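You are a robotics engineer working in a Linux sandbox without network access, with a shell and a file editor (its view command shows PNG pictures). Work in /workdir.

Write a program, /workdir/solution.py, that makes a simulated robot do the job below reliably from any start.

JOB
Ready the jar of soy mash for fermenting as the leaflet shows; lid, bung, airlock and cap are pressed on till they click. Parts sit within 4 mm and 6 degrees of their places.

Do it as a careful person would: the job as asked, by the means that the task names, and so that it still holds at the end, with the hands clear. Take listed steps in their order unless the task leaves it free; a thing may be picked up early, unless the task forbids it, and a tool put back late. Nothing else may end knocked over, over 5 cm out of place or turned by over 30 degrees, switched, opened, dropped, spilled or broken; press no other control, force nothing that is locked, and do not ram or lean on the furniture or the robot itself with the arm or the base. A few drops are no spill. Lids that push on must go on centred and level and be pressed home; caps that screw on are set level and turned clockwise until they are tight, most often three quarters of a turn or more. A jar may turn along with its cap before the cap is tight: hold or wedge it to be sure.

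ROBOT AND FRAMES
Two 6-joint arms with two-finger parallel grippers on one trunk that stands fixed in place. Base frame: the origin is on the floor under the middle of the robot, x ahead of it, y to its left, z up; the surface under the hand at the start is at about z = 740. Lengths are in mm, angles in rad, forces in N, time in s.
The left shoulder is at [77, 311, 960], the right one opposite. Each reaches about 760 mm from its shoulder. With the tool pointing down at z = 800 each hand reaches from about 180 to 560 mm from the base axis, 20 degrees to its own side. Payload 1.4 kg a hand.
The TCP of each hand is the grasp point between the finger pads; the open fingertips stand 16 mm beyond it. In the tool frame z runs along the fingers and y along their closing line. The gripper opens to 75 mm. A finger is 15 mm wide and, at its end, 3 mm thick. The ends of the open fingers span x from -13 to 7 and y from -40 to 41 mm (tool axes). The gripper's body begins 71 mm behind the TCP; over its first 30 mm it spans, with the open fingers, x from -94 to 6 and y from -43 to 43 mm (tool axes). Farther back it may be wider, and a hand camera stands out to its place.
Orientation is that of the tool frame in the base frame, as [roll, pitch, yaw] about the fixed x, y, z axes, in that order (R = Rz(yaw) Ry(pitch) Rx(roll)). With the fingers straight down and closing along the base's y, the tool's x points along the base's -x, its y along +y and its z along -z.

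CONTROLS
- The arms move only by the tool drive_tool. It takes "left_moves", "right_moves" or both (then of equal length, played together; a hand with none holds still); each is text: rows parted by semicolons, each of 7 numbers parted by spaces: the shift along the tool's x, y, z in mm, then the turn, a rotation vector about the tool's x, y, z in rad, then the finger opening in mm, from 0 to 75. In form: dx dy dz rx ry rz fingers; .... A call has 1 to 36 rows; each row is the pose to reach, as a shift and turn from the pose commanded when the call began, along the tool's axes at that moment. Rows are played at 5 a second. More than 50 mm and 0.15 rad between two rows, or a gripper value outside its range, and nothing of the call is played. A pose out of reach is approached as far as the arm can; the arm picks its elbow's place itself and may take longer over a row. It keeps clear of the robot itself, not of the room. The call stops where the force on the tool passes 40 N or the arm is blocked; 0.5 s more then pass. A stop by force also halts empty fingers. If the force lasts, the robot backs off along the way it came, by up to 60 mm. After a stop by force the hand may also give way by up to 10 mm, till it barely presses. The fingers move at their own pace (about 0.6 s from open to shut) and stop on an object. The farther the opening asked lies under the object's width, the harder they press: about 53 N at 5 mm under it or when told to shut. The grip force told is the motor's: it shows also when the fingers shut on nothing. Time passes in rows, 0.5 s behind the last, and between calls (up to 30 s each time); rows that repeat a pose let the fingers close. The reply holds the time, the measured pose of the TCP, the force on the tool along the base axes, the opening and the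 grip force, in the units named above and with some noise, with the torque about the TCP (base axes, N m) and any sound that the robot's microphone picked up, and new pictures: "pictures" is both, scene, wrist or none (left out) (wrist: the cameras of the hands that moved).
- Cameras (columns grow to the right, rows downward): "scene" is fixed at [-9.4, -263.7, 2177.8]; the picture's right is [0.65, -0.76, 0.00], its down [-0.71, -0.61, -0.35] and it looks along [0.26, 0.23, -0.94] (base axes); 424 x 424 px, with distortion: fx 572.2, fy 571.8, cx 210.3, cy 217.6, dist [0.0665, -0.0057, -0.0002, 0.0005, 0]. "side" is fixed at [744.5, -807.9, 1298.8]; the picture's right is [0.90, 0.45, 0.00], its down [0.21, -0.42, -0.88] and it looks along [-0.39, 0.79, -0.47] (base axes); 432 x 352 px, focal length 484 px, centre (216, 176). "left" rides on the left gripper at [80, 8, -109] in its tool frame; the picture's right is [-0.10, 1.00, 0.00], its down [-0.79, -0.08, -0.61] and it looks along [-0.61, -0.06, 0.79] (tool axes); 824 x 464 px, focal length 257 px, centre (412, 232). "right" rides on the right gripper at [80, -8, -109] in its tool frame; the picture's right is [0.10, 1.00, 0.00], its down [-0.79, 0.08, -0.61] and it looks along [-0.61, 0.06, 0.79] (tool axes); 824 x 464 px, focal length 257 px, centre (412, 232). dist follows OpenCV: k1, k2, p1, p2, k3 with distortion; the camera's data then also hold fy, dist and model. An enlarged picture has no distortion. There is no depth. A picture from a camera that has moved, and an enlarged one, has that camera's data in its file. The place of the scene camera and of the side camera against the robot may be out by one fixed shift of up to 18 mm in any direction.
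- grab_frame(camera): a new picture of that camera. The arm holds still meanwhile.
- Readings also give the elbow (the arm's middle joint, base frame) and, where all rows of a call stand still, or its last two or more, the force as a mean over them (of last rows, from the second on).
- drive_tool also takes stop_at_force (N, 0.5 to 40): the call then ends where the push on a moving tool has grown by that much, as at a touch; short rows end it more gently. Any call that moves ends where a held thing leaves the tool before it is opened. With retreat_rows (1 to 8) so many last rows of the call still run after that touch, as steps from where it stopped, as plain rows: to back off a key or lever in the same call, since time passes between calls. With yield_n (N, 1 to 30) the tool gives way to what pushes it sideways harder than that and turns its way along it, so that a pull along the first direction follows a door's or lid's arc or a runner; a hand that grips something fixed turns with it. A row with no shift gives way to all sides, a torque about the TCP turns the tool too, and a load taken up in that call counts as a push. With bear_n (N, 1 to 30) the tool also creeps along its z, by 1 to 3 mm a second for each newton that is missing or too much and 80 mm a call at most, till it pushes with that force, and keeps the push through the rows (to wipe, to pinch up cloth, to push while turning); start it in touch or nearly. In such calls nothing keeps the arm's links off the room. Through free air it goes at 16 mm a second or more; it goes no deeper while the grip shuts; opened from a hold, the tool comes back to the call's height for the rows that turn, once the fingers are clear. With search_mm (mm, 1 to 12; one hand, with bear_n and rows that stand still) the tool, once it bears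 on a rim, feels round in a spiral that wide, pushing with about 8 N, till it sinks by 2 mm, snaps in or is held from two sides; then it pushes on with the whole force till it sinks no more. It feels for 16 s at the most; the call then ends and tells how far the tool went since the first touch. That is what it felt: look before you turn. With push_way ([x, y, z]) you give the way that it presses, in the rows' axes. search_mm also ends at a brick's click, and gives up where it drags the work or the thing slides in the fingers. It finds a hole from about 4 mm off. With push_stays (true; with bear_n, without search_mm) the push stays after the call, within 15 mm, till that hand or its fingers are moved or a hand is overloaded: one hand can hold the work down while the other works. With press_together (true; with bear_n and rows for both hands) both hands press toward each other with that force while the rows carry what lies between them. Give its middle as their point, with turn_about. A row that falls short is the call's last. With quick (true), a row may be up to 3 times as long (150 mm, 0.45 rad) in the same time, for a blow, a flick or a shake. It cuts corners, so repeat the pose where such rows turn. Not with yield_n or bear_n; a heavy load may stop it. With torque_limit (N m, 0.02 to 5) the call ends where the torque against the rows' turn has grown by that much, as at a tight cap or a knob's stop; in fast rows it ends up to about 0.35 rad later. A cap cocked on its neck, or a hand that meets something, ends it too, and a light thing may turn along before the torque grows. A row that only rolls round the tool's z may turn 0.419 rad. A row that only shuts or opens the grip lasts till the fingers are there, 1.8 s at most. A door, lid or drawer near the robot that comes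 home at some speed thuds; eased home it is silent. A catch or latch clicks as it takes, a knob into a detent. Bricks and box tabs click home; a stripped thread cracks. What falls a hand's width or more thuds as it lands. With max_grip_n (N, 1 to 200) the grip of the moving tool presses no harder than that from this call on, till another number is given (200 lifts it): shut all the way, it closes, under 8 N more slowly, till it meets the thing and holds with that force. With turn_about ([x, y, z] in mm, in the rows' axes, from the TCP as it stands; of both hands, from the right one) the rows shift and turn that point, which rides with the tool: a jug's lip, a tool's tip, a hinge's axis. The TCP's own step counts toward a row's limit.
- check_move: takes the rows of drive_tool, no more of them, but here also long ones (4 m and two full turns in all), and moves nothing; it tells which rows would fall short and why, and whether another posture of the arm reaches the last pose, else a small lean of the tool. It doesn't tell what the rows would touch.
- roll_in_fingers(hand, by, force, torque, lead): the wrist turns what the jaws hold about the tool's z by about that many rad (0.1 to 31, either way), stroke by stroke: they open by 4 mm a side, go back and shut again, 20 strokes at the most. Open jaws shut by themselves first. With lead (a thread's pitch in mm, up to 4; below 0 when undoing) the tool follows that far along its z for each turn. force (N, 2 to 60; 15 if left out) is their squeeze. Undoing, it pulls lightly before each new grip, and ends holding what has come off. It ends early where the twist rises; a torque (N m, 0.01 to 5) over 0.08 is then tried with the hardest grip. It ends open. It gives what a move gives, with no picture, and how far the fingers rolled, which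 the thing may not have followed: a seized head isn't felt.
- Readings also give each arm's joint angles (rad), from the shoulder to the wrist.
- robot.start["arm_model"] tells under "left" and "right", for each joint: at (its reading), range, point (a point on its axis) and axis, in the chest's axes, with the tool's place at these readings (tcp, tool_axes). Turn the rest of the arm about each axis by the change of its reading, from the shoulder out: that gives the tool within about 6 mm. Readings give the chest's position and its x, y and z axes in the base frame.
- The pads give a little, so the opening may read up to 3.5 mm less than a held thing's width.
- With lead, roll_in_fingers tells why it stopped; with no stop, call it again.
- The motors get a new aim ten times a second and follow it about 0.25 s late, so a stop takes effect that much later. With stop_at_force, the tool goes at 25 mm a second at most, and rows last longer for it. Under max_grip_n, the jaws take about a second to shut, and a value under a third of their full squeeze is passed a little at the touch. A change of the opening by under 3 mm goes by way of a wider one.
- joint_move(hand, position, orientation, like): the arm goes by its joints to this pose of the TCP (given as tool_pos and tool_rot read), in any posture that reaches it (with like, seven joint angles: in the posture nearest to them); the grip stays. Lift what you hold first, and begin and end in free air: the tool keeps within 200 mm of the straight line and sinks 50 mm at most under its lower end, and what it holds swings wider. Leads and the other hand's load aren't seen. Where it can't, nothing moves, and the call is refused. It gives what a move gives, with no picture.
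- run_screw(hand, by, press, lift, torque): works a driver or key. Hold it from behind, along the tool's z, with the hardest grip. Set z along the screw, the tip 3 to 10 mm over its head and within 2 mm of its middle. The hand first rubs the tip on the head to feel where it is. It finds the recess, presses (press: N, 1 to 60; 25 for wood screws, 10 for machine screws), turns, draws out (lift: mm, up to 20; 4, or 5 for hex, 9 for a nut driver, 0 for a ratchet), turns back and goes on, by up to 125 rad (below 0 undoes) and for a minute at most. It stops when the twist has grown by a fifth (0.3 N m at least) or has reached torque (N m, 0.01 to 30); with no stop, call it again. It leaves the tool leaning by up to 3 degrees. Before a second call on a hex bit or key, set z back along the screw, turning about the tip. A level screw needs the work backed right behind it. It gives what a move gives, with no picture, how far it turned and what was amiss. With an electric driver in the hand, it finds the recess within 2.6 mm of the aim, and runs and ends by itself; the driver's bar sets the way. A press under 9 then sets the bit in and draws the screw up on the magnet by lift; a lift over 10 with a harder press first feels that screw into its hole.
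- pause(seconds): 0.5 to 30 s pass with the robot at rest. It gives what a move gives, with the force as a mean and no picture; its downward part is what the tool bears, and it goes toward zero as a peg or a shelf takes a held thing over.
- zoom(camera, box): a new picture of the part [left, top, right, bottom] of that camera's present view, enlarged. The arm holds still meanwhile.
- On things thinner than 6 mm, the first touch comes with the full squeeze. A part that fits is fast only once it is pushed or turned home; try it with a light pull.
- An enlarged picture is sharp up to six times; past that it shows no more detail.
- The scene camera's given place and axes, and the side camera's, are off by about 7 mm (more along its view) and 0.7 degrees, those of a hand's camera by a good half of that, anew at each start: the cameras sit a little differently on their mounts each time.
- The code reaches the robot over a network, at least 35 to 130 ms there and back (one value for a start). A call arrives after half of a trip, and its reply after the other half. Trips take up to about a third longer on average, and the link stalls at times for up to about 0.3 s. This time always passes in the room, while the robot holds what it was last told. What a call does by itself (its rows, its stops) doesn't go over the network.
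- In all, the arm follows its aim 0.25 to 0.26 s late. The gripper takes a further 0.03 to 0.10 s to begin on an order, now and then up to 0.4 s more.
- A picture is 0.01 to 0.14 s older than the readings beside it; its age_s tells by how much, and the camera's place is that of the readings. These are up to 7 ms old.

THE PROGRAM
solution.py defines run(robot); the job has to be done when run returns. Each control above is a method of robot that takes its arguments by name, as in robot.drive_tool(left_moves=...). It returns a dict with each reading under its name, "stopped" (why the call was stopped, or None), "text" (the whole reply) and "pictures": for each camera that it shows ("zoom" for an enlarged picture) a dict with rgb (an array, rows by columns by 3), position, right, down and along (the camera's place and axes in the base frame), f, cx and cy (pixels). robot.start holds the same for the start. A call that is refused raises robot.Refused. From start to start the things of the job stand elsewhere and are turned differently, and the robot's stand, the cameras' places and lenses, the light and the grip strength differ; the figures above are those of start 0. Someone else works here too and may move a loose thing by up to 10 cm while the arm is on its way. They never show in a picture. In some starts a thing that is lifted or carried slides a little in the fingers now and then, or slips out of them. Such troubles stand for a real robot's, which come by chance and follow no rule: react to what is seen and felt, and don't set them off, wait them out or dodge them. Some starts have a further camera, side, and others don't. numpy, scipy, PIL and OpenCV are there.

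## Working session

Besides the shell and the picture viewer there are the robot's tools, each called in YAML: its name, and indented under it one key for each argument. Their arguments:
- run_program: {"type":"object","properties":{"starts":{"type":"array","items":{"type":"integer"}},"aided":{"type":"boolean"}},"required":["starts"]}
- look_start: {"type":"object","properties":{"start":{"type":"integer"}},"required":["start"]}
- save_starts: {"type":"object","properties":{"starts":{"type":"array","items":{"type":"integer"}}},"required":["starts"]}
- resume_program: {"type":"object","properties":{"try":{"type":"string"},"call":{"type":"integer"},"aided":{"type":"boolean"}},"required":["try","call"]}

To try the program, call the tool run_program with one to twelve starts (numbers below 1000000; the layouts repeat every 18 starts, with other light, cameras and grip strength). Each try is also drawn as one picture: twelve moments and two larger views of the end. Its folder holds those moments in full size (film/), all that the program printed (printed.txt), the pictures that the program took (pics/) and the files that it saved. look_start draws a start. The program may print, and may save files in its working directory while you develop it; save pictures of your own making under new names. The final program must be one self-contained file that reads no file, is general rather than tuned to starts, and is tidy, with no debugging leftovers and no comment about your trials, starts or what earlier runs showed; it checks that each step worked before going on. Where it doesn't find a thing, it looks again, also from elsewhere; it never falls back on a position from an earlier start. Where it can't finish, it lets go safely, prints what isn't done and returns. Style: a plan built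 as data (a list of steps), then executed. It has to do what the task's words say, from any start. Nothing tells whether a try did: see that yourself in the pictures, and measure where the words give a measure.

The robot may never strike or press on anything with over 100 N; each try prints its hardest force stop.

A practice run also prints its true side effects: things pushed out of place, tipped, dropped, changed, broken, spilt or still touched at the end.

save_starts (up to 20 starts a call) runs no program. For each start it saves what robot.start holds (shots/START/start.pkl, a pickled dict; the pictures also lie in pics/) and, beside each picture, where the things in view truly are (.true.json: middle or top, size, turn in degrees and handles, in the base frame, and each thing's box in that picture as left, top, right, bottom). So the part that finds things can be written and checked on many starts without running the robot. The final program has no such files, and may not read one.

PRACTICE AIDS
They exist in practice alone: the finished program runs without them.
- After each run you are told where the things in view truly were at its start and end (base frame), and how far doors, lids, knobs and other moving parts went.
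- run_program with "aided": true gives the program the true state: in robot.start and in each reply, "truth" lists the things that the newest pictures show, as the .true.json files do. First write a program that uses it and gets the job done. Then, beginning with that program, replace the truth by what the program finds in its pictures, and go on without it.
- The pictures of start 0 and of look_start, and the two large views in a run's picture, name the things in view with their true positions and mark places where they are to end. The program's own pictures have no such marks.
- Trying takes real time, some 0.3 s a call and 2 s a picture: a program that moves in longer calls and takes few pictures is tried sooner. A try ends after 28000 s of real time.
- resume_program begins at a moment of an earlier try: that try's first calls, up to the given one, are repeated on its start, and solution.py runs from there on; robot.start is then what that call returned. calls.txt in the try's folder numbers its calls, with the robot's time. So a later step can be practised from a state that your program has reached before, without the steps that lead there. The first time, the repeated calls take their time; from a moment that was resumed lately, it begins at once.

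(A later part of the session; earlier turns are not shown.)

```bash
cd /workdir && cat src/60_bench.py src/30_cameras.py src/35_world.py
```

```text
# ---------------------------------------------------------------------------------- the bench

HOVER = 45
SLACK = 12.0  # how far from its last place a loose thing is looked for
SURPRISING = 30.0  # the squared distance, in standard deviations, from which a match belies a landmark
TOUCHING = -1000  # added to the margin of a way that would touch something


def raised(tool, height=HOVER):
    """A tool pose, lifted in the plane between its jaws."""
    jaws = tool.rotation[:, 1]
    return tool.moved(height * unit(UP - jaws * jaws[2]))


def clearance(cloud, tools, obstacles):
    """For each tool pose, the room that a cloud of points has to spare; farther from the fingertips it needs more."""
    points = np.array([tool.outward(cloud) for tool in tools])
    gaps = points[..., 2] - TABLE
    for body, pose in obstacles:
        gaps = np.minimum(gaps, body.distance(pose.inward(points)))
    return (gaps - 1 - 0.05 * np.maximum(16 - cloud[:, 2], 0)).min(1)


def route_margin(tools, gaps):
    """How much more room a way has than is wanted, which grows with the distance from its ends."""
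    places = np.array([tool.position for tool in tools])
    from_ends = length(places - places[[0, -1], None])
    wanted = gaps[[0, -1], None] + 0.15 * from_ends
    touches = (gaps < np.minimum(wanted[0], 0)) & (from_ends.min(0) > 12)
    return (gaps - wanted.min(0).clip(max=25)).min() + TOUCHING * touches.any()


def zoom_box(view, points, margin):
    """The part of a picture that holds some points and a margin in mm, enlarged six times at the most."""
    pixels = view.project(points)[0].clip(0, view.size)
    low, high = pixels.min(0), pixels.max(0)
    half = np.clip(((high - low + 2 * margin / view.grain(points.mean(0))) / view.size).max(), 1 / 6, 1) * view.size / 2
    middle = np.clip((low + high) / 2, half, view.size - half)
    return [round(float(value)) for value in (*(middle - half), *(middle + half))]


def seats_after(steps):
    """The jar and the parts that some steps put on it, with the heights of their feet over the table."""
    seats = {JAR: 0.0}
    for step in steps:
        if step.base in seats:
            seats[step.part] = seats[step.base] + step.seat
    return seats


def stacked(seats):
    """The shape of some parts together."""
    return Shape(*[outline + [0, seat] for thing, seat in seats.items() if not thing.shape.clear for outline in thing.shape.outlines])


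class Bench:
    """Knows where everything is, looks with the cameras and moves the arms clear of it all."""

    SEARCH_ORDER = [LID, PLATE, RING, *WEIGHTS, CAP, FLOAT, BUNG, HIGH_POST, LOW_POST, AIRLOCK, THERMOMETER]

    def __init__(self, robot):
        self.robot = robot
        self.arms = [Arm(robot, side) for side in ("left", "right")]
        self.arms[0].partner, self.arms[1].partner = self.arms[::-1]
        self.scene = FixedRig(robot.start["pictures"]["scene"])
        self.calibration = Calibration([self.scene] + [arm.rig for arm in self.arms])
        self.overview, self.fixtures = None, []
        self.marks, self.done = {}, []
        self.tried = []  # the tool poses used in this step
        self.suspect = None  # a place that a close look has not borne out; the next search passes it over

    def pose(self, thing):
        for arm in self.arms:
            if arm.load is thing:
                return arm.tool * arm.load_seat
        return self.marks[thing].pose

    @property
    def assembly(self):
        return seats_after(self.done)

    @property
    def clicked(self):
        return any(arm.clicked for arm in self.arms)

    def forget_clicks(self):
        for arm in self.arms:
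            arm.clicked = False

    def stand(self, thing, position, doubt=2.0):
        """Gives a thing a new landmark, upright and at a well known height."""
        self.marks[thing] = Landmark(Pose(position), doubt, 0.7, 0.007)

    def shift_assembly(self, leader, shift):
        """Where the jar or a part on it was found to have moved, all the rest has gone along."""
        if leader in self.assembly and length(shift) > 4:
            for thing in [*self.assembly, SLEEVE]:
                if thing in self.marks and thing is not leader:
                    self.stand(thing, self.pose(thing).position + shift * [1, 1, 0], 4)

    def complete(self, step):
        self.stand(step.part, self.pose(step.part).position)
        self.done.append(step)
        self.tried = []
        self.forget_clicks()

    def obstacles(self, without=None):
        bulk = {JAR: GLASS, CAP: TOWER if CAP in self.assembly else CAP.shape}
        return TRUNK + self.fixtures + [(bulk.get(thing, thing.shape), self.pose(thing))
                                        for thing in self.marks if thing is not without]

    def screens(self, seen):
        """What can hide a thing. The sleeve is too faint to be measured through the glass."""
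        return [(GLASS if (thing, seen) == (JAR, SLEEVE) else thing.shape, self.pose(thing))
                for thing in self.marks if thing is not seen and not thing.shape.clear]

    def adjust(self):
        self.calibration.adjust()
        self.fixtures = self.overview.fixtures()

    def survey(self):
        """Parks the arms and finds everything anew from above, except for the jar if that is still in its place."""
        self.park()
        self.overview = Survey(take_overview(self.robot, "scene", self.scene))
        self.overview.find_boards()
        kept = [arm.load for arm in self.arms] + [*self.assembly, SLEEVE] * self.jar_in_place()
        self.marks = {thing: mark for thing, mark in self.marks.items() if thing in kept}
        self.search(self.overview)

    def seek(self, thing):
        """Makes sure that a thing's place is known; if need be, the hands' cameras look down on the table for it."""
        for arm, lookout in [(arm, arm.lookouts[i]) for i in range(3) for arm in self.arms if not arm.load]:
            if thing not in self.marks:
                self.move(arm.partner, arm.partner.parking)
                self.move(arm, lookout)
                survey = Survey(take_overview(self.robot, arm.side, arm.rig, arm.posture))
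                survey.view.screens.append((Fingers(arm.width), arm.tool))
                self.search(survey)
        if thing not in self.marks:
            raise Setback(f"the {thing.name} is not to be seen")

    def jar_in_place(self):
        if not self.assembly.keys() <= self.marks.keys():
            return False
        shapes = stacked(seats_after(self.done)), stacked(seats_after(PLAN[:len(self.done) + 1]))
        return any(match.quality > 0.55 for shape in shapes
                   for match in find_shape(self.overview.view, shape, self.pose(JAR), 5, 3, 0.01))

    def search(self, survey):
        """Finds the things whose places are not known in a picture from above."""
        for thing in self.marks:
            survey.strike(thing.shape, self.pose(thing))
        if JAR not in self.marks:
            self.find_loose(survey, LID, 0.8)  # first, as it looks much like the jar
            self.find_assembly(survey)
        if JAR in self.marks:
            survey.strike(GLASS, self.pose(JAR))
            self.find_sleeve(survey)
        for step in PLAN[len(self.done):][:1]:
            if step.base in self.marks:
                survey.strike(step.part.shape, Pose(self.pose(step.base).at(step.seat)))
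        for thing in self.SEARCH_ORDER:
            if thing is RING:
                survey.find_leaflet()
            self.find_loose(survey, thing, 0.4 if survey is self.overview else 0.6)
        self.suspect = None
        self.adjust()

    def enter(self, survey, thing, shape, mark, match):
        self.marks[thing] = mark
        self.calibration.add(survey.view, mark, match)
        survey.strike(shape, match.pose)
        survey.view.screens.append((shape, mark.pose))

    def find_loose(self, survey, thing, least_quality):
        if thing in self.marks or thing in self.assembly:
            return
        match = survey.search(thing.shape, thing.colour.likeness(survey.tints), thing.rests)
        if match.quality >= least_quality:
            mark = self.overview.landmark(survey.view, thing.shape, match.pose, 25 * DEGREE)
            if self.suspect is None or length(mark.pose.at(thing.shape.middle) - self.suspect) > 12:
                self.enter(survey, thing, thing.shape, mark, match)

    def find_assembly(self, survey):
        """Finds the jar with all that is on it."""
        shape = stacked(self.assembly)
        likeness = np.max([thing.colour.likeness(survey.tints) for thing in self.assembly if thing.shape.radius > 25], 0)
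        match = survey.search(shape, likeness, [0], 0.02)
        if match is not NO_MATCH:
            jar = Pose(set_down(survey.view, shape, turned(shape, match.pose, UP), TABLE + shape.corners[:, 1].min()).position)
            for thing, seat in self.assembly.items():
                self.stand(thing, jar.at(seat), 8)
            self.enter(survey, JAR, shape, Landmark(jar, 20, 0.5, 0.003), match)

    def find_sleeve(self, survey):
        jar = self.pose(JAR)
        match = NO_MATCH if SLEEVE in self.marks else survey.search_sleeve(jar)
        if match is not NO_MATCH:
            place = jar.position + SLEEVE_OFFSET * unit((match.pose.position - jar.position) * [1, 1, 0])
            self.enter(survey, SLEEVE, SLEEVE.shape, Landmark(Pose(place), 20, 0.5, 0.003), match)

    def frame(self, arm):
        """The geometry of the picture that a hand's camera would take now."""
        return View(self.robot.start["pictures"][arm.side], arm.rig, arm.posture)

    def photograph(self, arm, box):
        return View(self.robot.zoom(camera=arm.side, box=box)["pictures"]["zoom"], arm.rig, arm.posture)

    def calibrate(self):
        """Seats each hand's camera by its fingertips, and has it look over the table from several sides."""
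        for arm in self.arms:
            eyes = []
            for lookout in arm.lookouts:
                self.move(arm, lookout)
                tips = arm.tool.outward(np.vstack([Fingers(arm.width).section(side, 0) for side in (1, -1)]))
                eyes.append(find_fingertips(self.photograph(arm, zoom_box(self.frame(arm), tips, 20)), arm.tool, arm.width))
                arm.rig.rough_seat = Pose(np.median(eyes, 0), arm.rig.rough_seat.rotation)
                self.look(arm)
            self.move(arm, arm.parking)

    def look(self, arm, wanted=(), loose=False):
        """Measures all that a hand's camera shows around the wanted things; gives the quality of each sighting."""
        frame = self.frame(arm)
        box = [0, 0, *frame.size.tolist()]
        if wanted:
            doubt = max(self.calibration.uncertainty(frame, self.marks[thing]).diagonal()[:3].max() for thing in wanted) ** 0.5
            points = np.vstack([self.pose(thing).outward(thing.shape.skin) for thing in wanted])
            leeway = max(SLACK + 2 * abs(thing.shape.bulk - thing.shape.middle) for thing in wanted) if loose else 0
            box = zoom_box(frame, points, 3 + 3 * doubt + leeway)
        view = self.photograph(arm, box)
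        hands = [(Fingers(hand.width), hand.tool) for hand in self.arms] + hand_screens(arm.partner.tool)
        found = {}
        for thing in sorted(self.marks, key=lambda thing: (thing not in wanted, -thing.shape.size)):
            view.screens = hands + self.screens(thing)
            middle, skin = self.pose(thing).at(thing.shape.middle), self.pose(thing).outward(thing.shape.skin)
            if view.grain(middle) > thing.shape.size / 14 or view.shows(skin).mean() < (0.15 if thing in wanted else 0.5):
                continue
            match = self.sight_loose(view, thing) if loose and thing in wanted else self.sight(view, thing)
            if match.quality > (0.4 if thing in wanted else 0.55):
                self.calibration.add(view, self.marks[thing], match)
                found[thing] = match.quality
                if len(found) < 3 and not wanted:
                    self.adjust()
        view.rgb = None
        self.adjust()
        return found

    def matches(self, view, thing, slack=0.0):
        """The matches for a thing as far around its landmark as that is uncertain, and some slack more."""
        mark = self.marks[thing]
        covariance, ray = self.calibration.uncertainty(view, mark), unit(mark.pose.position - view.pose.position)
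        spread = np.sqrt(covariance.diagonal())
        return find_shape(view, thing.shape, mark.pose, min(3 * spread[:3].max() + slack, 45),
                          np.sqrt(ray @ covariance[:3, :3] @ ray) + slack / 4, np.median(spread[3:]) + slack / 400)

    def sight(self, view, thing):
        """The best match for a thing that agrees with its landmark."""
        rated = [(match, self.calibration.surprise(view, self.marks[thing], match)) for match in self.matches(view, thing)]
        rated = [(match.quality - surprise / 300, match) for match, surprise in rated if surprise < SURPRISING]
        return max(rated, key=lambda result: result[0], default=(0, NO_MATCH))[1]

    def sight_loose(self, view, thing):
        """The best match for a thing that may have shifted or tipped; if it has, it gets a new landmark."""
        mark, shape = self.marks[thing], thing.shape
        match = best_of(self.matches(view, thing, SLACK))
        grounded = shape.lowest(mark.pose)[2] < BOARD_TOP + 15
        if grounded and (match.quality < 0.8 or len(thing.rests) > 1):
            floor = self.overview.floor(view, shape, mark.pose)[0]
            rival = best_of(find_resting(view, shape, mark.pose.at(shape.bulk), thing.rests, floor))
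            match = rival if rival.quality > match.quality + 0.03 else match
        if match.quality < 0.6:
            return NO_MATCH
        if mark not in self.calibration.landmarks or self.calibration.surprise(view, mark, match) > SURPRISING:
            self.marks[thing] = (self.overview.landmark(view, shape, match.pose, 4 * DEGREE) if grounded
                                 else Landmark(match.pose, 20, 4, 0.25))
        return match

    def lift(self, arm, least):
        """Raises a hand straight up, until it and its load are clear of all things; an empty hand then opens."""
        tools = [raised(arm.tool, min(height, HOVER)).moved(UP * max(height - HOVER, 0)) for height in range(least, 140, 5)]
        tools = list(itertools.takewhile(lambda tool: arm.reach(tool) is not None, tools)) or tools[:1]
        gaps = clearance(arm.cloud if arm.load else HAND_SWEEP, tools, self.obstacles(without=arm.load))
        arm.glide(tools[np.argmax(gaps.clip(max=15))], 6)
        if not arm.load and arm.opening < 75:
            arm.set_fingers(75)

    def route(self, arm, goal, joints):
        """The margin and the stations of the lowest way to a pose that keeps an arm and its load well clear."""
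        other, cloud = arm.partner, arm.cloud
        surroundings, links = (self.obstacles(without=arm.load), [(HAND, other.tool)]), other.chain.links(other.true_joints)
        best, most = None, -np.inf
        for detour, level in itertools.product(([], [arm.chain.solve(arm.parking)]), TABLE + np.arange(0, 360, 40)):
            up, over = (arm.nearest(pose.moved(UP * max(level - pose.position[2], 0)), near)
                        for pose, near in ((arm.tool, arm.true_joints), (goal, joints)))
            legs = list(itertools.pairwise([arm.true_joints, up, *detour, over, joints]))
            path = np.vstack([np.linspace(start, end, int(length((end - start) * arm.LEVERS) / 12) + 2) for start, end in legs])
            tools = [arm.chain.lay_out(between)[0] for between in path]
            gaps = [clearance(cloud, tools, obstacles) for obstacles in surroundings]
            gaps.append(np.array([arm.elbow_room(between, links) for between in path]))
            margin = min(route_margin(tools, some) for some in gaps)
            if margin > most + 1:
                best, most = [end for start, end in legs if abs(end - start).max() > 0.005], margin
            if most > -2:
                break
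        return most, best

    def move(self, arm, goal, make_way=True):
        """Takes a hand to a pose; the other hand is parked if it is in the way."""
        joints = arm.chain.solve(goal)
        if joints is None:
            raise Setback(f"the {arm.side} arm cannot reach that far")
        if abs(joints - arm.true_joints).max() < 0.025:
            return
        margin, stations = self.route(arm, goal, joints)
        if margin < TOUCHING / 2 and make_way:
            self.move(arm.partner, arm.partner.parking, make_way=False)
            margin, stations = self.route(arm, goal, joints)
        if margin < TOUCHING / 2 and goal is not arm.parking:
            raise Setback(f"the {arm.side} arm has no clear way")
        arm.travel(stations)

    def park(self):
        for arm in sorted(self.arms, key=lambda arm: -arm.tool.position[2]):
            self.move(arm, arm.parking)
# ---------------------------------------------------------------------------------- calibration

def stated_pose(picture):
    axes = np.transpose([picture["right"], picture["down"], picture["along"]])
    return Pose(picture["position"], Rotation.from_matrix(axes).as_matrix())


class FixedRig:
    """A fixed camera. Its unknowns are a shift and a turn against its stated pose."""

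    UNSTEADINESS = np.r_[[0.3] * 3, [0.02 * DEGREE] * 3]

    def __init__(self, picture):
        self.stated = stated_pose(picture)
        self.usual = np.zeros(6)
        self.spread = np.r_[[12.0] * 3, [0.6 * DEGREE] * 3]
        self.values = self.usual.copy()

    def camera(self, _posture):
        """The camera's true pose, and how that changes with the unknowns."""
        return self.stated.moved(self.values[:3], self.values[3:]), np.eye(6)


class ArmRig:
    """An arm with its camera. Its unknowns are each joint's zero, sag and play, and the camera's seat.

    A posture is a pair: the joint angles as read, and the way (+1 or -1) that each joint moved last.
    """

    UNSTEADINESS = np.r_[[0.7] * 3, [0.25 * DEGREE] * 3]

    def __init__(self, start, side):
        self.chain = Chain(start, side)
        tool = Pose(start[side + "_tool_pos"], Rotation.from_euler("xyz", start[side + "_tool_rot"]).as_matrix())
        self.rough_seat = tool.inverse() * stated_pose(start["pictures"][side])
        zero, zero_spread = np.zeros(6), np.array([0.5, 0.4, 0.4, 2.2, 2.2, 2.2]) * DEGREE
        sag, sag_spread = np.array([0, 1.2, 1.2, 2, 2, 0]) * 1e-5, np.array([0.01, 0.6, 0.6, 2, 2, 0.01]) * 1e-5
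        play, play_spread = np.array([2, 0, 0, 0, 0, 0]) * 1e-3, np.array([1, 0.5, 0.5, 1, 1.5, 1.5]) * 1e-3
        self.usual = np.r_[zero, sag, play, np.zeros(6)]
        self.spread = np.r_[zero_spread, sag_spread, play_spread, [0.5] * 3, [0.3 * DEGREE] * 3]
        self.values = self.usual.copy()

    @property
    def seat(self):
        return Pose(self.values[18:21], turn(self.values[21:])) * self.rough_seat

    def errors(self, joints, ways):
        """The matrix that takes zeros, sags and plays to what the joints truly have beyond their readings."""
        levers = -self.chain.forward(joints)[1][2]
        return np.hstack([np.eye(6), np.diag(levers), -np.diag(ways)])

    def true_joints(self, joints, ways):
        return joints + self.errors(joints, ways) @ self.values[:18]

    def read_joints(self, true_joints, ways):
        guess = true_joints - self.values[:6]
        return true_joints - self.errors(guess, ways) @ self.values[:18]

    def camera(self, posture):
        """The camera's true pose, and how that changes with the unknowns."""
        errors = self.errors(*posture)
        tool, jacobian = self.chain.forward(posture[0] + errors @ self.values[:18])
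        camera = tool * self.seat
        effect = np.hstack([jacobian @ errors, np.kron(np.eye(2), tool.rotation)])
        effect[:3] -= skew(camera.position - tool.position) @ effect[3:]
        return camera, effect
class Landmark:
    """A body at rest, with what was believed of its pose before any picture measured it."""

    def __init__(self, pose, sideways=20.0, height=5.0, tilt=0.3):
        self.pose = self.belief = pose
        self.spread = np.array([sideways, sideways, height, tilt, tilt, tilt])


class Calibration:
    """Estimates the rigs' unknowns, each picture's own error and the landmarks' poses from all sightings."""

    def __init__(self, rigs):
        self.rigs, self.landmarks, self.sightings = rigs, [], {}
        self.adjust()

    @staticmethod
    def sensitivity(camera, effect, landmark):
        """How a landmark's pose before a camera changes with the rig's, the picture's and its own unknowns."""
        lever = np.eye(6)
        lever[:3, 3:] = -skew(landmark.pose.position - camera.position)
        return np.hstack([-lever @ effect, -lever, np.eye(6)])

    def uncertainty(self, view, landmark):
        """The covariance of a landmark's pose as the camera of a view would see it."""
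        owners = view.rig, view, landmark
        covariance = np.diag(np.concatenate([owner.spread for owner in owners]) ** 2)
        known = np.concatenate([[owner in self.slots] * len(owner.spread) for owner in owners])
        columns = np.concatenate([self.slots[owner] for owner in owners if owner in self.slots])
        covariance[np.ix_(known, known)] = self.covariance[np.ix_(columns, columns)]
        jacobian = self.sensitivity(*view.rig.camera(view.posture), landmark)
        return jacobian @ covariance @ jacobian.T

    def surprise(self, view, landmark, match):
        """The squared distance of a match from a landmark, in standard deviations."""
        error = misfit(landmark.pose, match.pose)
        return error @ np.linalg.solve(self.uncertainty(view, landmark) + match.covariance, error)

    def add(self, view, landmark, match):
        if landmark not in self.landmarks:
            self.landmarks.append(landmark)
        to_camera = np.kron(np.eye(2), view.pose.rotation.T)
        whitening = np.linalg.inv(np.linalg.cholesky(to_camera @ match.covariance @ to_camera.T))
        self.sightings.setdefault(view, []).append((landmark, view.pose.inverse() * match.pose, whitening))

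    def adjust(self):
        """Three Gauss-Newton steps, the later ones distrusting sightings that do not fit."""
        owners = [*self.rigs, *self.sightings, *self.landmarks]
        ends = np.cumsum([len(owner.spread) for owner in owners])
        self.slots = {owner: np.arange(end - len(owner.spread), end) for owner, end in zip(owners, ends)}
        spread = np.concatenate([owner.spread for owner in owners])
        for leniency in (1e4, 50.0, 20.0):
            pull = ([rig.usual - rig.values for rig in self.rigs] + [-view.values for view in self.sightings]
                    + [misfit(mark.pose, mark.belief) for mark in self.landmarks])
            normal, gradient = np.eye(len(spread)), np.concatenate(pull) / spread
            for view, sightings in self.sightings.items():
                camera, effect = view.rig.camera(view.posture)
                camera = camera.moved(view.values[:3], view.values[3:])
                to_camera = np.kron(np.eye(2), camera.rotation.T)
                for landmark, seen, whitening in sightings:
                    columns = np.concatenate([self.slots[owner] for owner in (view.rig, view, landmark)])
                    error = whitening @ to_camera @ misfit(landmark.pose, camera * seen)
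                    jacobian = whitening @ to_camera @ self.sensitivity(camera, effect, landmark) * spread[columns]
                    trust = 1 / (1 + error @ error / leniency)
                    normal[np.ix_(columns, columns)] += trust * jacobian.T @ jacobian
                    gradient[columns] += trust * jacobian.T @ error
            step = np.linalg.solve(normal, gradient) * spread
            for owner in [*self.rigs, *self.sightings]:
                owner.values = owner.values + step[self.slots[owner]]
            for landmark in self.landmarks:
                landmark.pose = landmark.pose.moved(*step[self.slots[landmark]].reshape(2, 3))
        self.covariance = np.linalg.inv(normal) * np.outer(spread, spread)
        for view in self.sightings:
            view.pose = view.rig.camera(view.posture)[0].moved(view.values[:3], view.values[3:])
```

```bash
cd /workdir && cat xp.py hooks.py dev_solution.py ed.py
```

```text
import hooks
from hooks import *
def setup(robot,ck,side=1,opening=75):
    B=restore('/workdir/runs/'+ck,robot);arm=B.arms[side]
    for a in B.arms: a.read(robot.start)
    arm.opening=opening;arm.anchor();S.p0=arm.tool;B.forget_clicks();S.heard=[];S.worker=arm.side
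    return B,arm
_read=Arm.read
def read(self,r):
    _read(self,r)
    for l in r['text'].split('\n'):
        if 'heard' in l and hasattr(S,'heard'): S.heard.append(l[7:])
Arm.read=read
def rep(arm,tag):
    r=S.last;print(tag,(S.p0.step_to(arm.tool)*[1,1,1,57,57,57]).round(1).tolist(),'F',r.get(arm.side+'_wrist_force'),'w',arm.width,S.heard);S.heard=[]
def grip_force(arm,n):
    arm.read(arm.robot.drive_tool(**{arm.side+'_moves':';'.join(['0 0 0 0 0 0 %g'%arm.opening]*4)},max_grip_n=n))
def grab_airlock(B,arm,n=None,h=50):
    tool=arm.tool.moved(B.pose(AIRLOCK).at(h)-arm.tool.outward(GRIP_POINT))
    arm.opening=46;arm.glide(raised(tool,30));arm.glide(tool,5);arm.settle(tool,GRIP_POINT,0.6)
    if n: grip_force(arm,n)
    arm.set_fingers(0);S.p0=arm.tool;rep(arm,'grip')
def wrench_ramp(arm,wrench,scales,point=GRIP_POINT):
    j0=arm.joints.copy();push=arm.chain.forward(arm.true_joints,point)[1].T@wrench/arm.STIFFNESS;hit=False
    for k in scales:
        arm.send([j0+push*k+np.sign(push)*arm.FRICTION*(abs(push*k)>2e-3)]*3);hit=any('pop' in h for h in S.heard);rep(arm,'W%g'%k)
        if hit: break
    arm.send([j0]*3);return hit
def seen(B,arm,things):
    for t in things: B.marks[t]=Landmark(B.pose(t),3,6,0.08)
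    for a in B.arms: B.look(a,things)
    print([(t.name,(B.pose(t).position-B.pose(LID).position).round(1).tolist()) for t in things])

def centre_press(B,arm,height=55,span=0,bias=(0,0),off=(0,0,0),forces=(4,7,11)):
    top=B.pose(AIRLOCK).at(height+2)+off;over=arm.tool.moved(top+3*UP-arm.tool.outward(FINGERTIP))
    arm.set_fingers(span);arm.glide(over.moved(18*UP));arm.settle(over.moved(15*UP),FINGERTIP,1.5);arm.glide(over,4);arm.settle(over,FINGERTIP,0.6);S.p0=over;rep(arm,'over')
    arm.dip(arm.tool.outward(FINGERTIP)[2]-top[2]+2);rep(arm,'dip')
    for f in forces:
        if B.clicked: break
        arm.press(f);rep(arm,'press%g'%f)
    arm.glide(raised(arm.tool,35),6);arm.set_fingers(75);rep(arm,'up');B.forget_clicks()
def truth(tag):
    print(tag,[(t['name'][-7:],t['centre'][2],t['tilt']) for t in S.truth if t['name'] in('bored bung','airlock','jar lid')])
def see(B,arm,tag): B.look(arm,[LID]);truth(tag)
def out_in(B,arm):
    grab_airlock(B,arm);low=arm.tool
    arm.glide(low.moved(10*UP),2);rep(arm,'lifted')
    arm.set_fingers(50);arm.glide(raised(arm.tool,40),6);arm.set_fingers(75);rep(arm,'released')
def hover(B,arm,height=58,h=3):
    top=B.pose(AIRLOCK).at(height);over=arm.tool.moved(top+h*UP-arm.tool.outward(FINGERTIP))
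    arm.set_fingers(0);arm.glide(over.moved(18*UP));arm.settle(over.moved(15*UP),FINGERTIP,1.5);arm.glide(over,4);arm.settle(over,FINGERTIP,0.6);S.p0=over.moved(-h*UP);rep(arm,'over')
def weak_trial(robot,G,h,forces,off=(0,0,0),after=None):
    B,arm=setup(robot,'047_start189/ck7.pkl')
    B.marks[AIRLOCK].pose=B.pose(AIRLOCK).moved(np.array(off,float))
    grab_airlock(B,arm,G,h=h);print(S.last['right_finger_force'])
    for f in forces:
        try: arm.press(f)
        except Setback as e: print(e);arm.anchor()
        rep(arm,'G%g press%g'%(G,f))
        if B.clicked: break
    if after: after(B,arm)
    arm.set_fingers(50);rep(arm,'open')
def level_trial(robot,G,h,forces,off=(0,0,0),roll=0,pitch=90,after=None):
    B,arm=setup(robot,'047_start189/ck7.pkl')
    tool=Hold(Site(h,34),pitch*DEGREE).tool(B.pose(AIRLOCK).moved(2*UP),36*DEGREE);tool=tool.moved(tool.rotation@off,tool.axis*roll*DEGREE)
    B.move(arm,raised(tool,30));arm.opening=48;arm.glide(tool,5);arm.settle(tool,GRIP_POINT,0.6)
    grip_force(arm,G);S.p0=tool;rep(arm,'at');arm.set_fingers(0);rep(arm,'grip')
    for f in forces:
        try: arm.press(f)
        except Setback as e: print(e);arm.anchor()
        rep(arm,'G%g press%g'%(G,f))
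        if B.clicked: break
    if after: after(B,arm)
    arm.set_fingers(50);rep(arm,'open')
"""dev harness: tracing, overlays, checkpoints"""
import os,sys,pickle,time,traceback,re,functools
os.environ['OMP_NUM_THREADS']='1'
import numpy as np,cv2
import main
from main import *
from ld import draw,TH,rough
np.set_printoptions(precision=1,suppress=True,linewidth=200)
cv2.setNumThreads(1)
class S: calls=0;truth={};t=0;pic=0;f=None;bench=None;views=[];t0=time.time();limit=1e9
def say(*a):
    if S.f is None: S.f=open('trace.txt','w')
    print('[%d %.0f]'%(S.calls,S.t),*a,file=S.f,flush=True)
class Tap:
    def __init__(s,robot,start=None): s._r=robot;s.start=start or robot.start;s.Refused=robot.Refused;s.note(robot.start)
    def note(s,r):
        S.t=r.get('time_s',S.t)
        if r.get('truth'): S.truth=r['truth']
    def __getattr__(s,n):
        f=getattr(s._r,n)
        def g(**k):
            try: r=f(**k)
            except s.Refused as e: say('REFUSED',n,e);raise
            S.calls+=1;s.note(r);S.last=r
            ex=[l for l in r['text'].split('\n') if l.strip() and not re.match(r'\s*(time_s|left_|right_|chest|\(|picture|zoom)',l)]
            if r['stopped'] or (ex and n!='zoom' and any(w in r['text'] for w in('sound','click','thud','heard','short'))): say('CALL',n,r['stopped'],[e for e in ex if 'joints allow' not in e])
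            return r
        return g
NAME={v:k for k,v in TH.items()};NAME[WEIGHTS[1]]='stoneware weight'
def truth_err(thing,pose):
    T=[t for t in S.truth if t['name']==NAME.get(thing)]
    if not T: return ''
    c=lambda t:(rough(t).at(thing.shape.height/2) if thing is JAR else np.array(t['centre']))
    t=min(T,key=lambda t:length(c(t)-pose.at(thing.shape.height/2)))
    return 'vsTruth %s tilt %.1f/%.1f'%(pose.at(thing.shape.height/2)-c(t),pose.tilt/DEGREE,t['tilt'])
def wrap(owner,name,after=None,before=None):
    f=getattr(owner,name)
    @functools.wraps(f)
    def g(*a,**k):
        if before: before(*a,**k)
        r=f(*a,**k)
        if after: after(r,*a,**k)
        return r
    setattr(owner,name,g)
FITS=[]
def note_fit(m,bench,view,thing,guess): FITS.append((view,thing,guess,m,list(view.screens)))
for _n in 'sight','sight_loose':
    def _mk(f):
        def g(bench,view,thing):
            guess=bench.marks[thing].pose;m=f(bench,view,thing);note_fit(m,bench,view,thing,guess);return m
        return g
    setattr(Bench,_n,_mk(getattr(Bench,_n)))
def after_photo(v,*a): S.view=v;S.rgb=v.rgb
wrap(Bench,'photograph',after_photo)
def after_look(found,bench,arm,wanted=(),*a,**k):
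    v=S.view;v.rgb=S.rgb;img=v.rgb.copy();S.pic+=1;nm={t.shape:t for t in bench.marks};out=[]
    for view,t,guess,m,scr in FITS:
        view.screens=scr
        if t in found: draw(view,[(t.shape,bench.marks[t].pose)],img,sp=7)
        elif t in wanted: draw(view,[(t.shape,guess)],img,col=(0,0,255),sp=7)
        out.append('%s%s q%.2f'%('' if t in found else '!',t.name[-7:],m.quality)+(' d%s'%(bench.marks[t].pose.position-guess.position) if t in wanted else ''))
    cv2.imwrite('L%03d.jpg'%S.pic,cv2.cvtColor(img[::-1,::-1],cv2.COLOR_RGB2BGR),[1,88])
    pickle.dump([dict(pic=dict(rgb=cv2.imencode('.png',v.rgb)[1],f=v.focal,c=v.centre),pose=v.pose)]+[dict(name=t.name,guess=g,match=m,screens=[(nm[b].name if b in nm else b if isinstance(b,Fingers) else 'PALM' if b is PALM else 'GLASS' if b is GLASS else 'CAM',p) for b,p in scr]) for _,t,g,m,scr in FITS],open('L%03d.pkl'%S.pic,'wb'))
    v.rgb=None
    say('look L%03d'%S.pic,arm.side[0],'; '.join(out));FITS.clear()
    for t in wanted:
        if t in found and S.last.get('truth') and arm.side==S.worker: say('      ',t.name[-7:],truth_err(t,bench.marks[t].pose))
S.worker=''
wrap(Bench,'look',after_look,lambda *a,**k:FITS.clear())
def desc(t): z=t.axis;return '%s az%.0f p%.0f'%(t.position.round(),np.arctan2(z[1],z[0])/DEGREE,np.arccos(np.clip(-z[2],-1,1))/DEGREE)
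def after_plan(T,bench,step,*a,**k): S.worker=T.arm.side;say('plan',step.part.name,T.arm.side,'final' if T.final else 'STAGE','c%.1f h%.0f ph%.0f'%(T.cost,T.hold.site.height,T.hold.pitch/DEGREE),desc(T.pick),'->',desc(T.place))
wrap(main,'plan_transfer',after_plan)
wrap(Arm,'set_fingers',lambda r,arm,o,**k:say('fingers %.0f -> %.1f'%(o,arm.width),'tool',arm.tool.position,'F',arm.force))
def before_press(arm,*a): S.z=arm.tool.position
wrap(Arm,'press',lambda r,arm,f,*a:say('press',f,'moved',arm.tool.position-S.z,'F',arm.force,'clicked',arm.clicked),before_press)
def before_settle(*a,**k): S.c0=S.calls
KF=[]
def before_kick(arm,aim,step): S.kj=arm.joints.copy();S.kk=arm.kicks.copy()
def after_kick(r,arm,aim,step):
    if not KF: KF.append(open('kicks.txt','w'))
    print(S.calls,arm.side[0],arm.load.name[-6:].strip() if arm.load else '-',*(step*1e3).round(1),'|',*((arm.joints-S.kj)*1e3).round(1),'|',*(S.kk[(step>0).astype(int),np.arange(6)]*1e3).round(1),file=KF[0],flush=True)
wrap(Arm,'kick',after_kick,before_kick)
wrap(Arm,'comes_loose',lambda r,arm:say('comes_loose',r,arm.tool.position-S.z),lambda arm:before_press(arm,0))
wrap(Arm,'settle',lambda r,arm,goal,point=np.zeros(3),*a,**k:say('settle n=%d'%(S.calls-S.c0),(arm.tool*Pose(point)).step_to(goal*Pose(point))*[1,1,1,57,57,57]),before_settle)
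def rel(bench,step,h): return misfit(over_base(bench,step,h),bench.pose(step.part))*[1,1,1,57,57,57]
wrap(main,'watch',lambda r,bench,arm,step,*a,**k:say('   held-vs-entry',rel(bench,step,step.entry)[:5]))
wrap(main,'lower',lambda r,bench,arm,step:say('lower',r,'vs seat',rel(bench,step,step.seat)[:5],'F',arm.force))
wrap(main,'check',lambda r,bench,arm,step,*a:say('CHECK',step.part.name,a,r,rel(bench,step,step.seat)[:5] if step.part in bench.marks else 'unseen'))
wrap(Arm,'dip',lambda r,arm,d,*a:say('dip %.1f'%d,'moved',arm.tool.position-S.z,'F',arm.force),before_press)
def after_survey(r,bench,survey):
    v=survey.view;img=v.rgb.copy();scr=v.screens;v.screens=[];draw(v,[(t.shape,bench.pose(t)) for t in bench.marks],img);S.pic+=1;v.screens=scr
    cv2.imwrite('S%03d.jpg'%S.pic,cv2.cvtColor(img,cv2.COLOR_RGB2BGR),[1,85]);pickle.dump(dict(rgb=cv2.imencode('.png',v.rgb)[1],f=v.focal,c=v.centre,pose=v.pose,truth=S.truth,done=len(bench.done),marks={t.name:bench.pose(t) for t in bench.marks}),open('S%03d.pkl'%S.pic,'wb'))
    say('survey S%03d'%S.pic,'missing',[t.name for t in bench.SEARCH_ORDER+[JAR,SLEEVE] if t not in bench.marks])
wrap(Bench,'search',after_survey)
wrap(Bench,'jar_in_place',lambda r,b:say('jar_in_place',r))
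def after_cal(r,bench):
    S.truth=bench.robot.start.get('truth',[])
    for t,m in bench.marks.items():
        if t in NAME: say('   ',t.name[-8:],truth_err(t,m.pose))
wrap(Bench,'calibrate',after_cal)
_init=Setback.__init__
def sb(self,*a):
    say('SETBACK',*a);Exception.__init__(self,*a)
    if time.time()-S.t0>S.limit: raise KeyboardInterrupt
Setback.__init__=sb
SHARED={id(o):n for n,o in [*vars(main).items(),*[('WEIGHTS[%d]'%i,w) for i,w in enumerate(WEIGHTS)],*[('PLAN[%d]'%i,w) for i,w in enumerate(PLAN)]] if isinstance(o,(Thing,Shape,Step))}
SHARED.update({id(eval(n).shape):n+'.shape' for n in list(SHARED.values()) if isinstance(eval(n),Thing)})
class P(pickle.Pickler):
    def persistent_id(s,o):
        if isinstance(o,Tap): return 'ROBOT'
        if isinstance(o,np.ndarray) and o.ndim>=2 and o.size>100000: return 'np.zeros((2,2,3))'
        return SHARED.get(id(o))
def checkpoint(bench,step):
    n=len(bench.done);say('=== STEP',n,step.part.name,'real %.0f cpu %.0f'%(time.time()-S.t0,time.process_time()))
    if not os.path.exists('ck%d.pkl'%n):
        with open('ck%d.pkl'%n,'wb') as f: pickle.dump((S.calls,S.pic,bench.robot.start),f);P(f).dump(bench)
    if n>=S.stop: raise KeyboardInterrupt
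wrap(main,'fit',before=checkpoint)
def restore(path,robot):
    with open(path,'rb') as f:
        S.calls,S.pic,start=pickle.load(f);ROBOT=Tap(robot,start)
        class U(pickle.Unpickler):
            def persistent_load(s,n): return ROBOT if n=='ROBOT' else eval(n)
        b=U(f).load()
        for a in b.arms: a.rig.chain=a.chain=Chain(start,a.side)
        b.suspect=None;b.arms[0].partner,b.arms[1].partner=b.arms[::-1]
        for a in b.arms: a.misses=0;a.lookouts=[Pose([x,y*a.outward,940],tool_rotation(az*a.outward*DEGREE,p*DEGREE)) for x,y,az,p in ((420,330,0,12),(340,260,15,30),(420,170,-35,28))]
        b.adjust()
        return b
def go(robot,resume=None,stop=99,limit=3000):
    S.stop=stop;S.limit=limit
    try:
        if resume:
            b=restore(resume,robot);carry_out(b,PLAN[len(b.done):]);report(b,persist(b,finish))
        else: main.run(Tap(robot))
    except KeyboardInterrupt: pass
    except Exception: say(traceback.format_exc());print(traceback.format_exc()[-300:])
    say('END real %.0f cpu %.0f'%(time.time()-S.t0,time.process_time()))
import sys,os
os.environ['OMP_NUM_THREADS']='1'
sys.path.insert(0,'/workdir')
import hooks
def run(robot): hooks.go(robot)
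def sub(f,a,b):
    import glob
    f=glob.glob('/workdir/src/'+f+'*')[0]
    s=open(f).read();assert s.count(a)==1,(f,a,s.count(a));open(f,'w').write(s.replace(a,b))
def between(f,a,b,new):
    import glob
    f=glob.glob('/workdir/src/'+f+'*')[0]
    s=open(f).read();i=s.index(a);j=s.index(b,i) if b else len(s);open(f,'w').write(s[:i]+new+s[j:])
```

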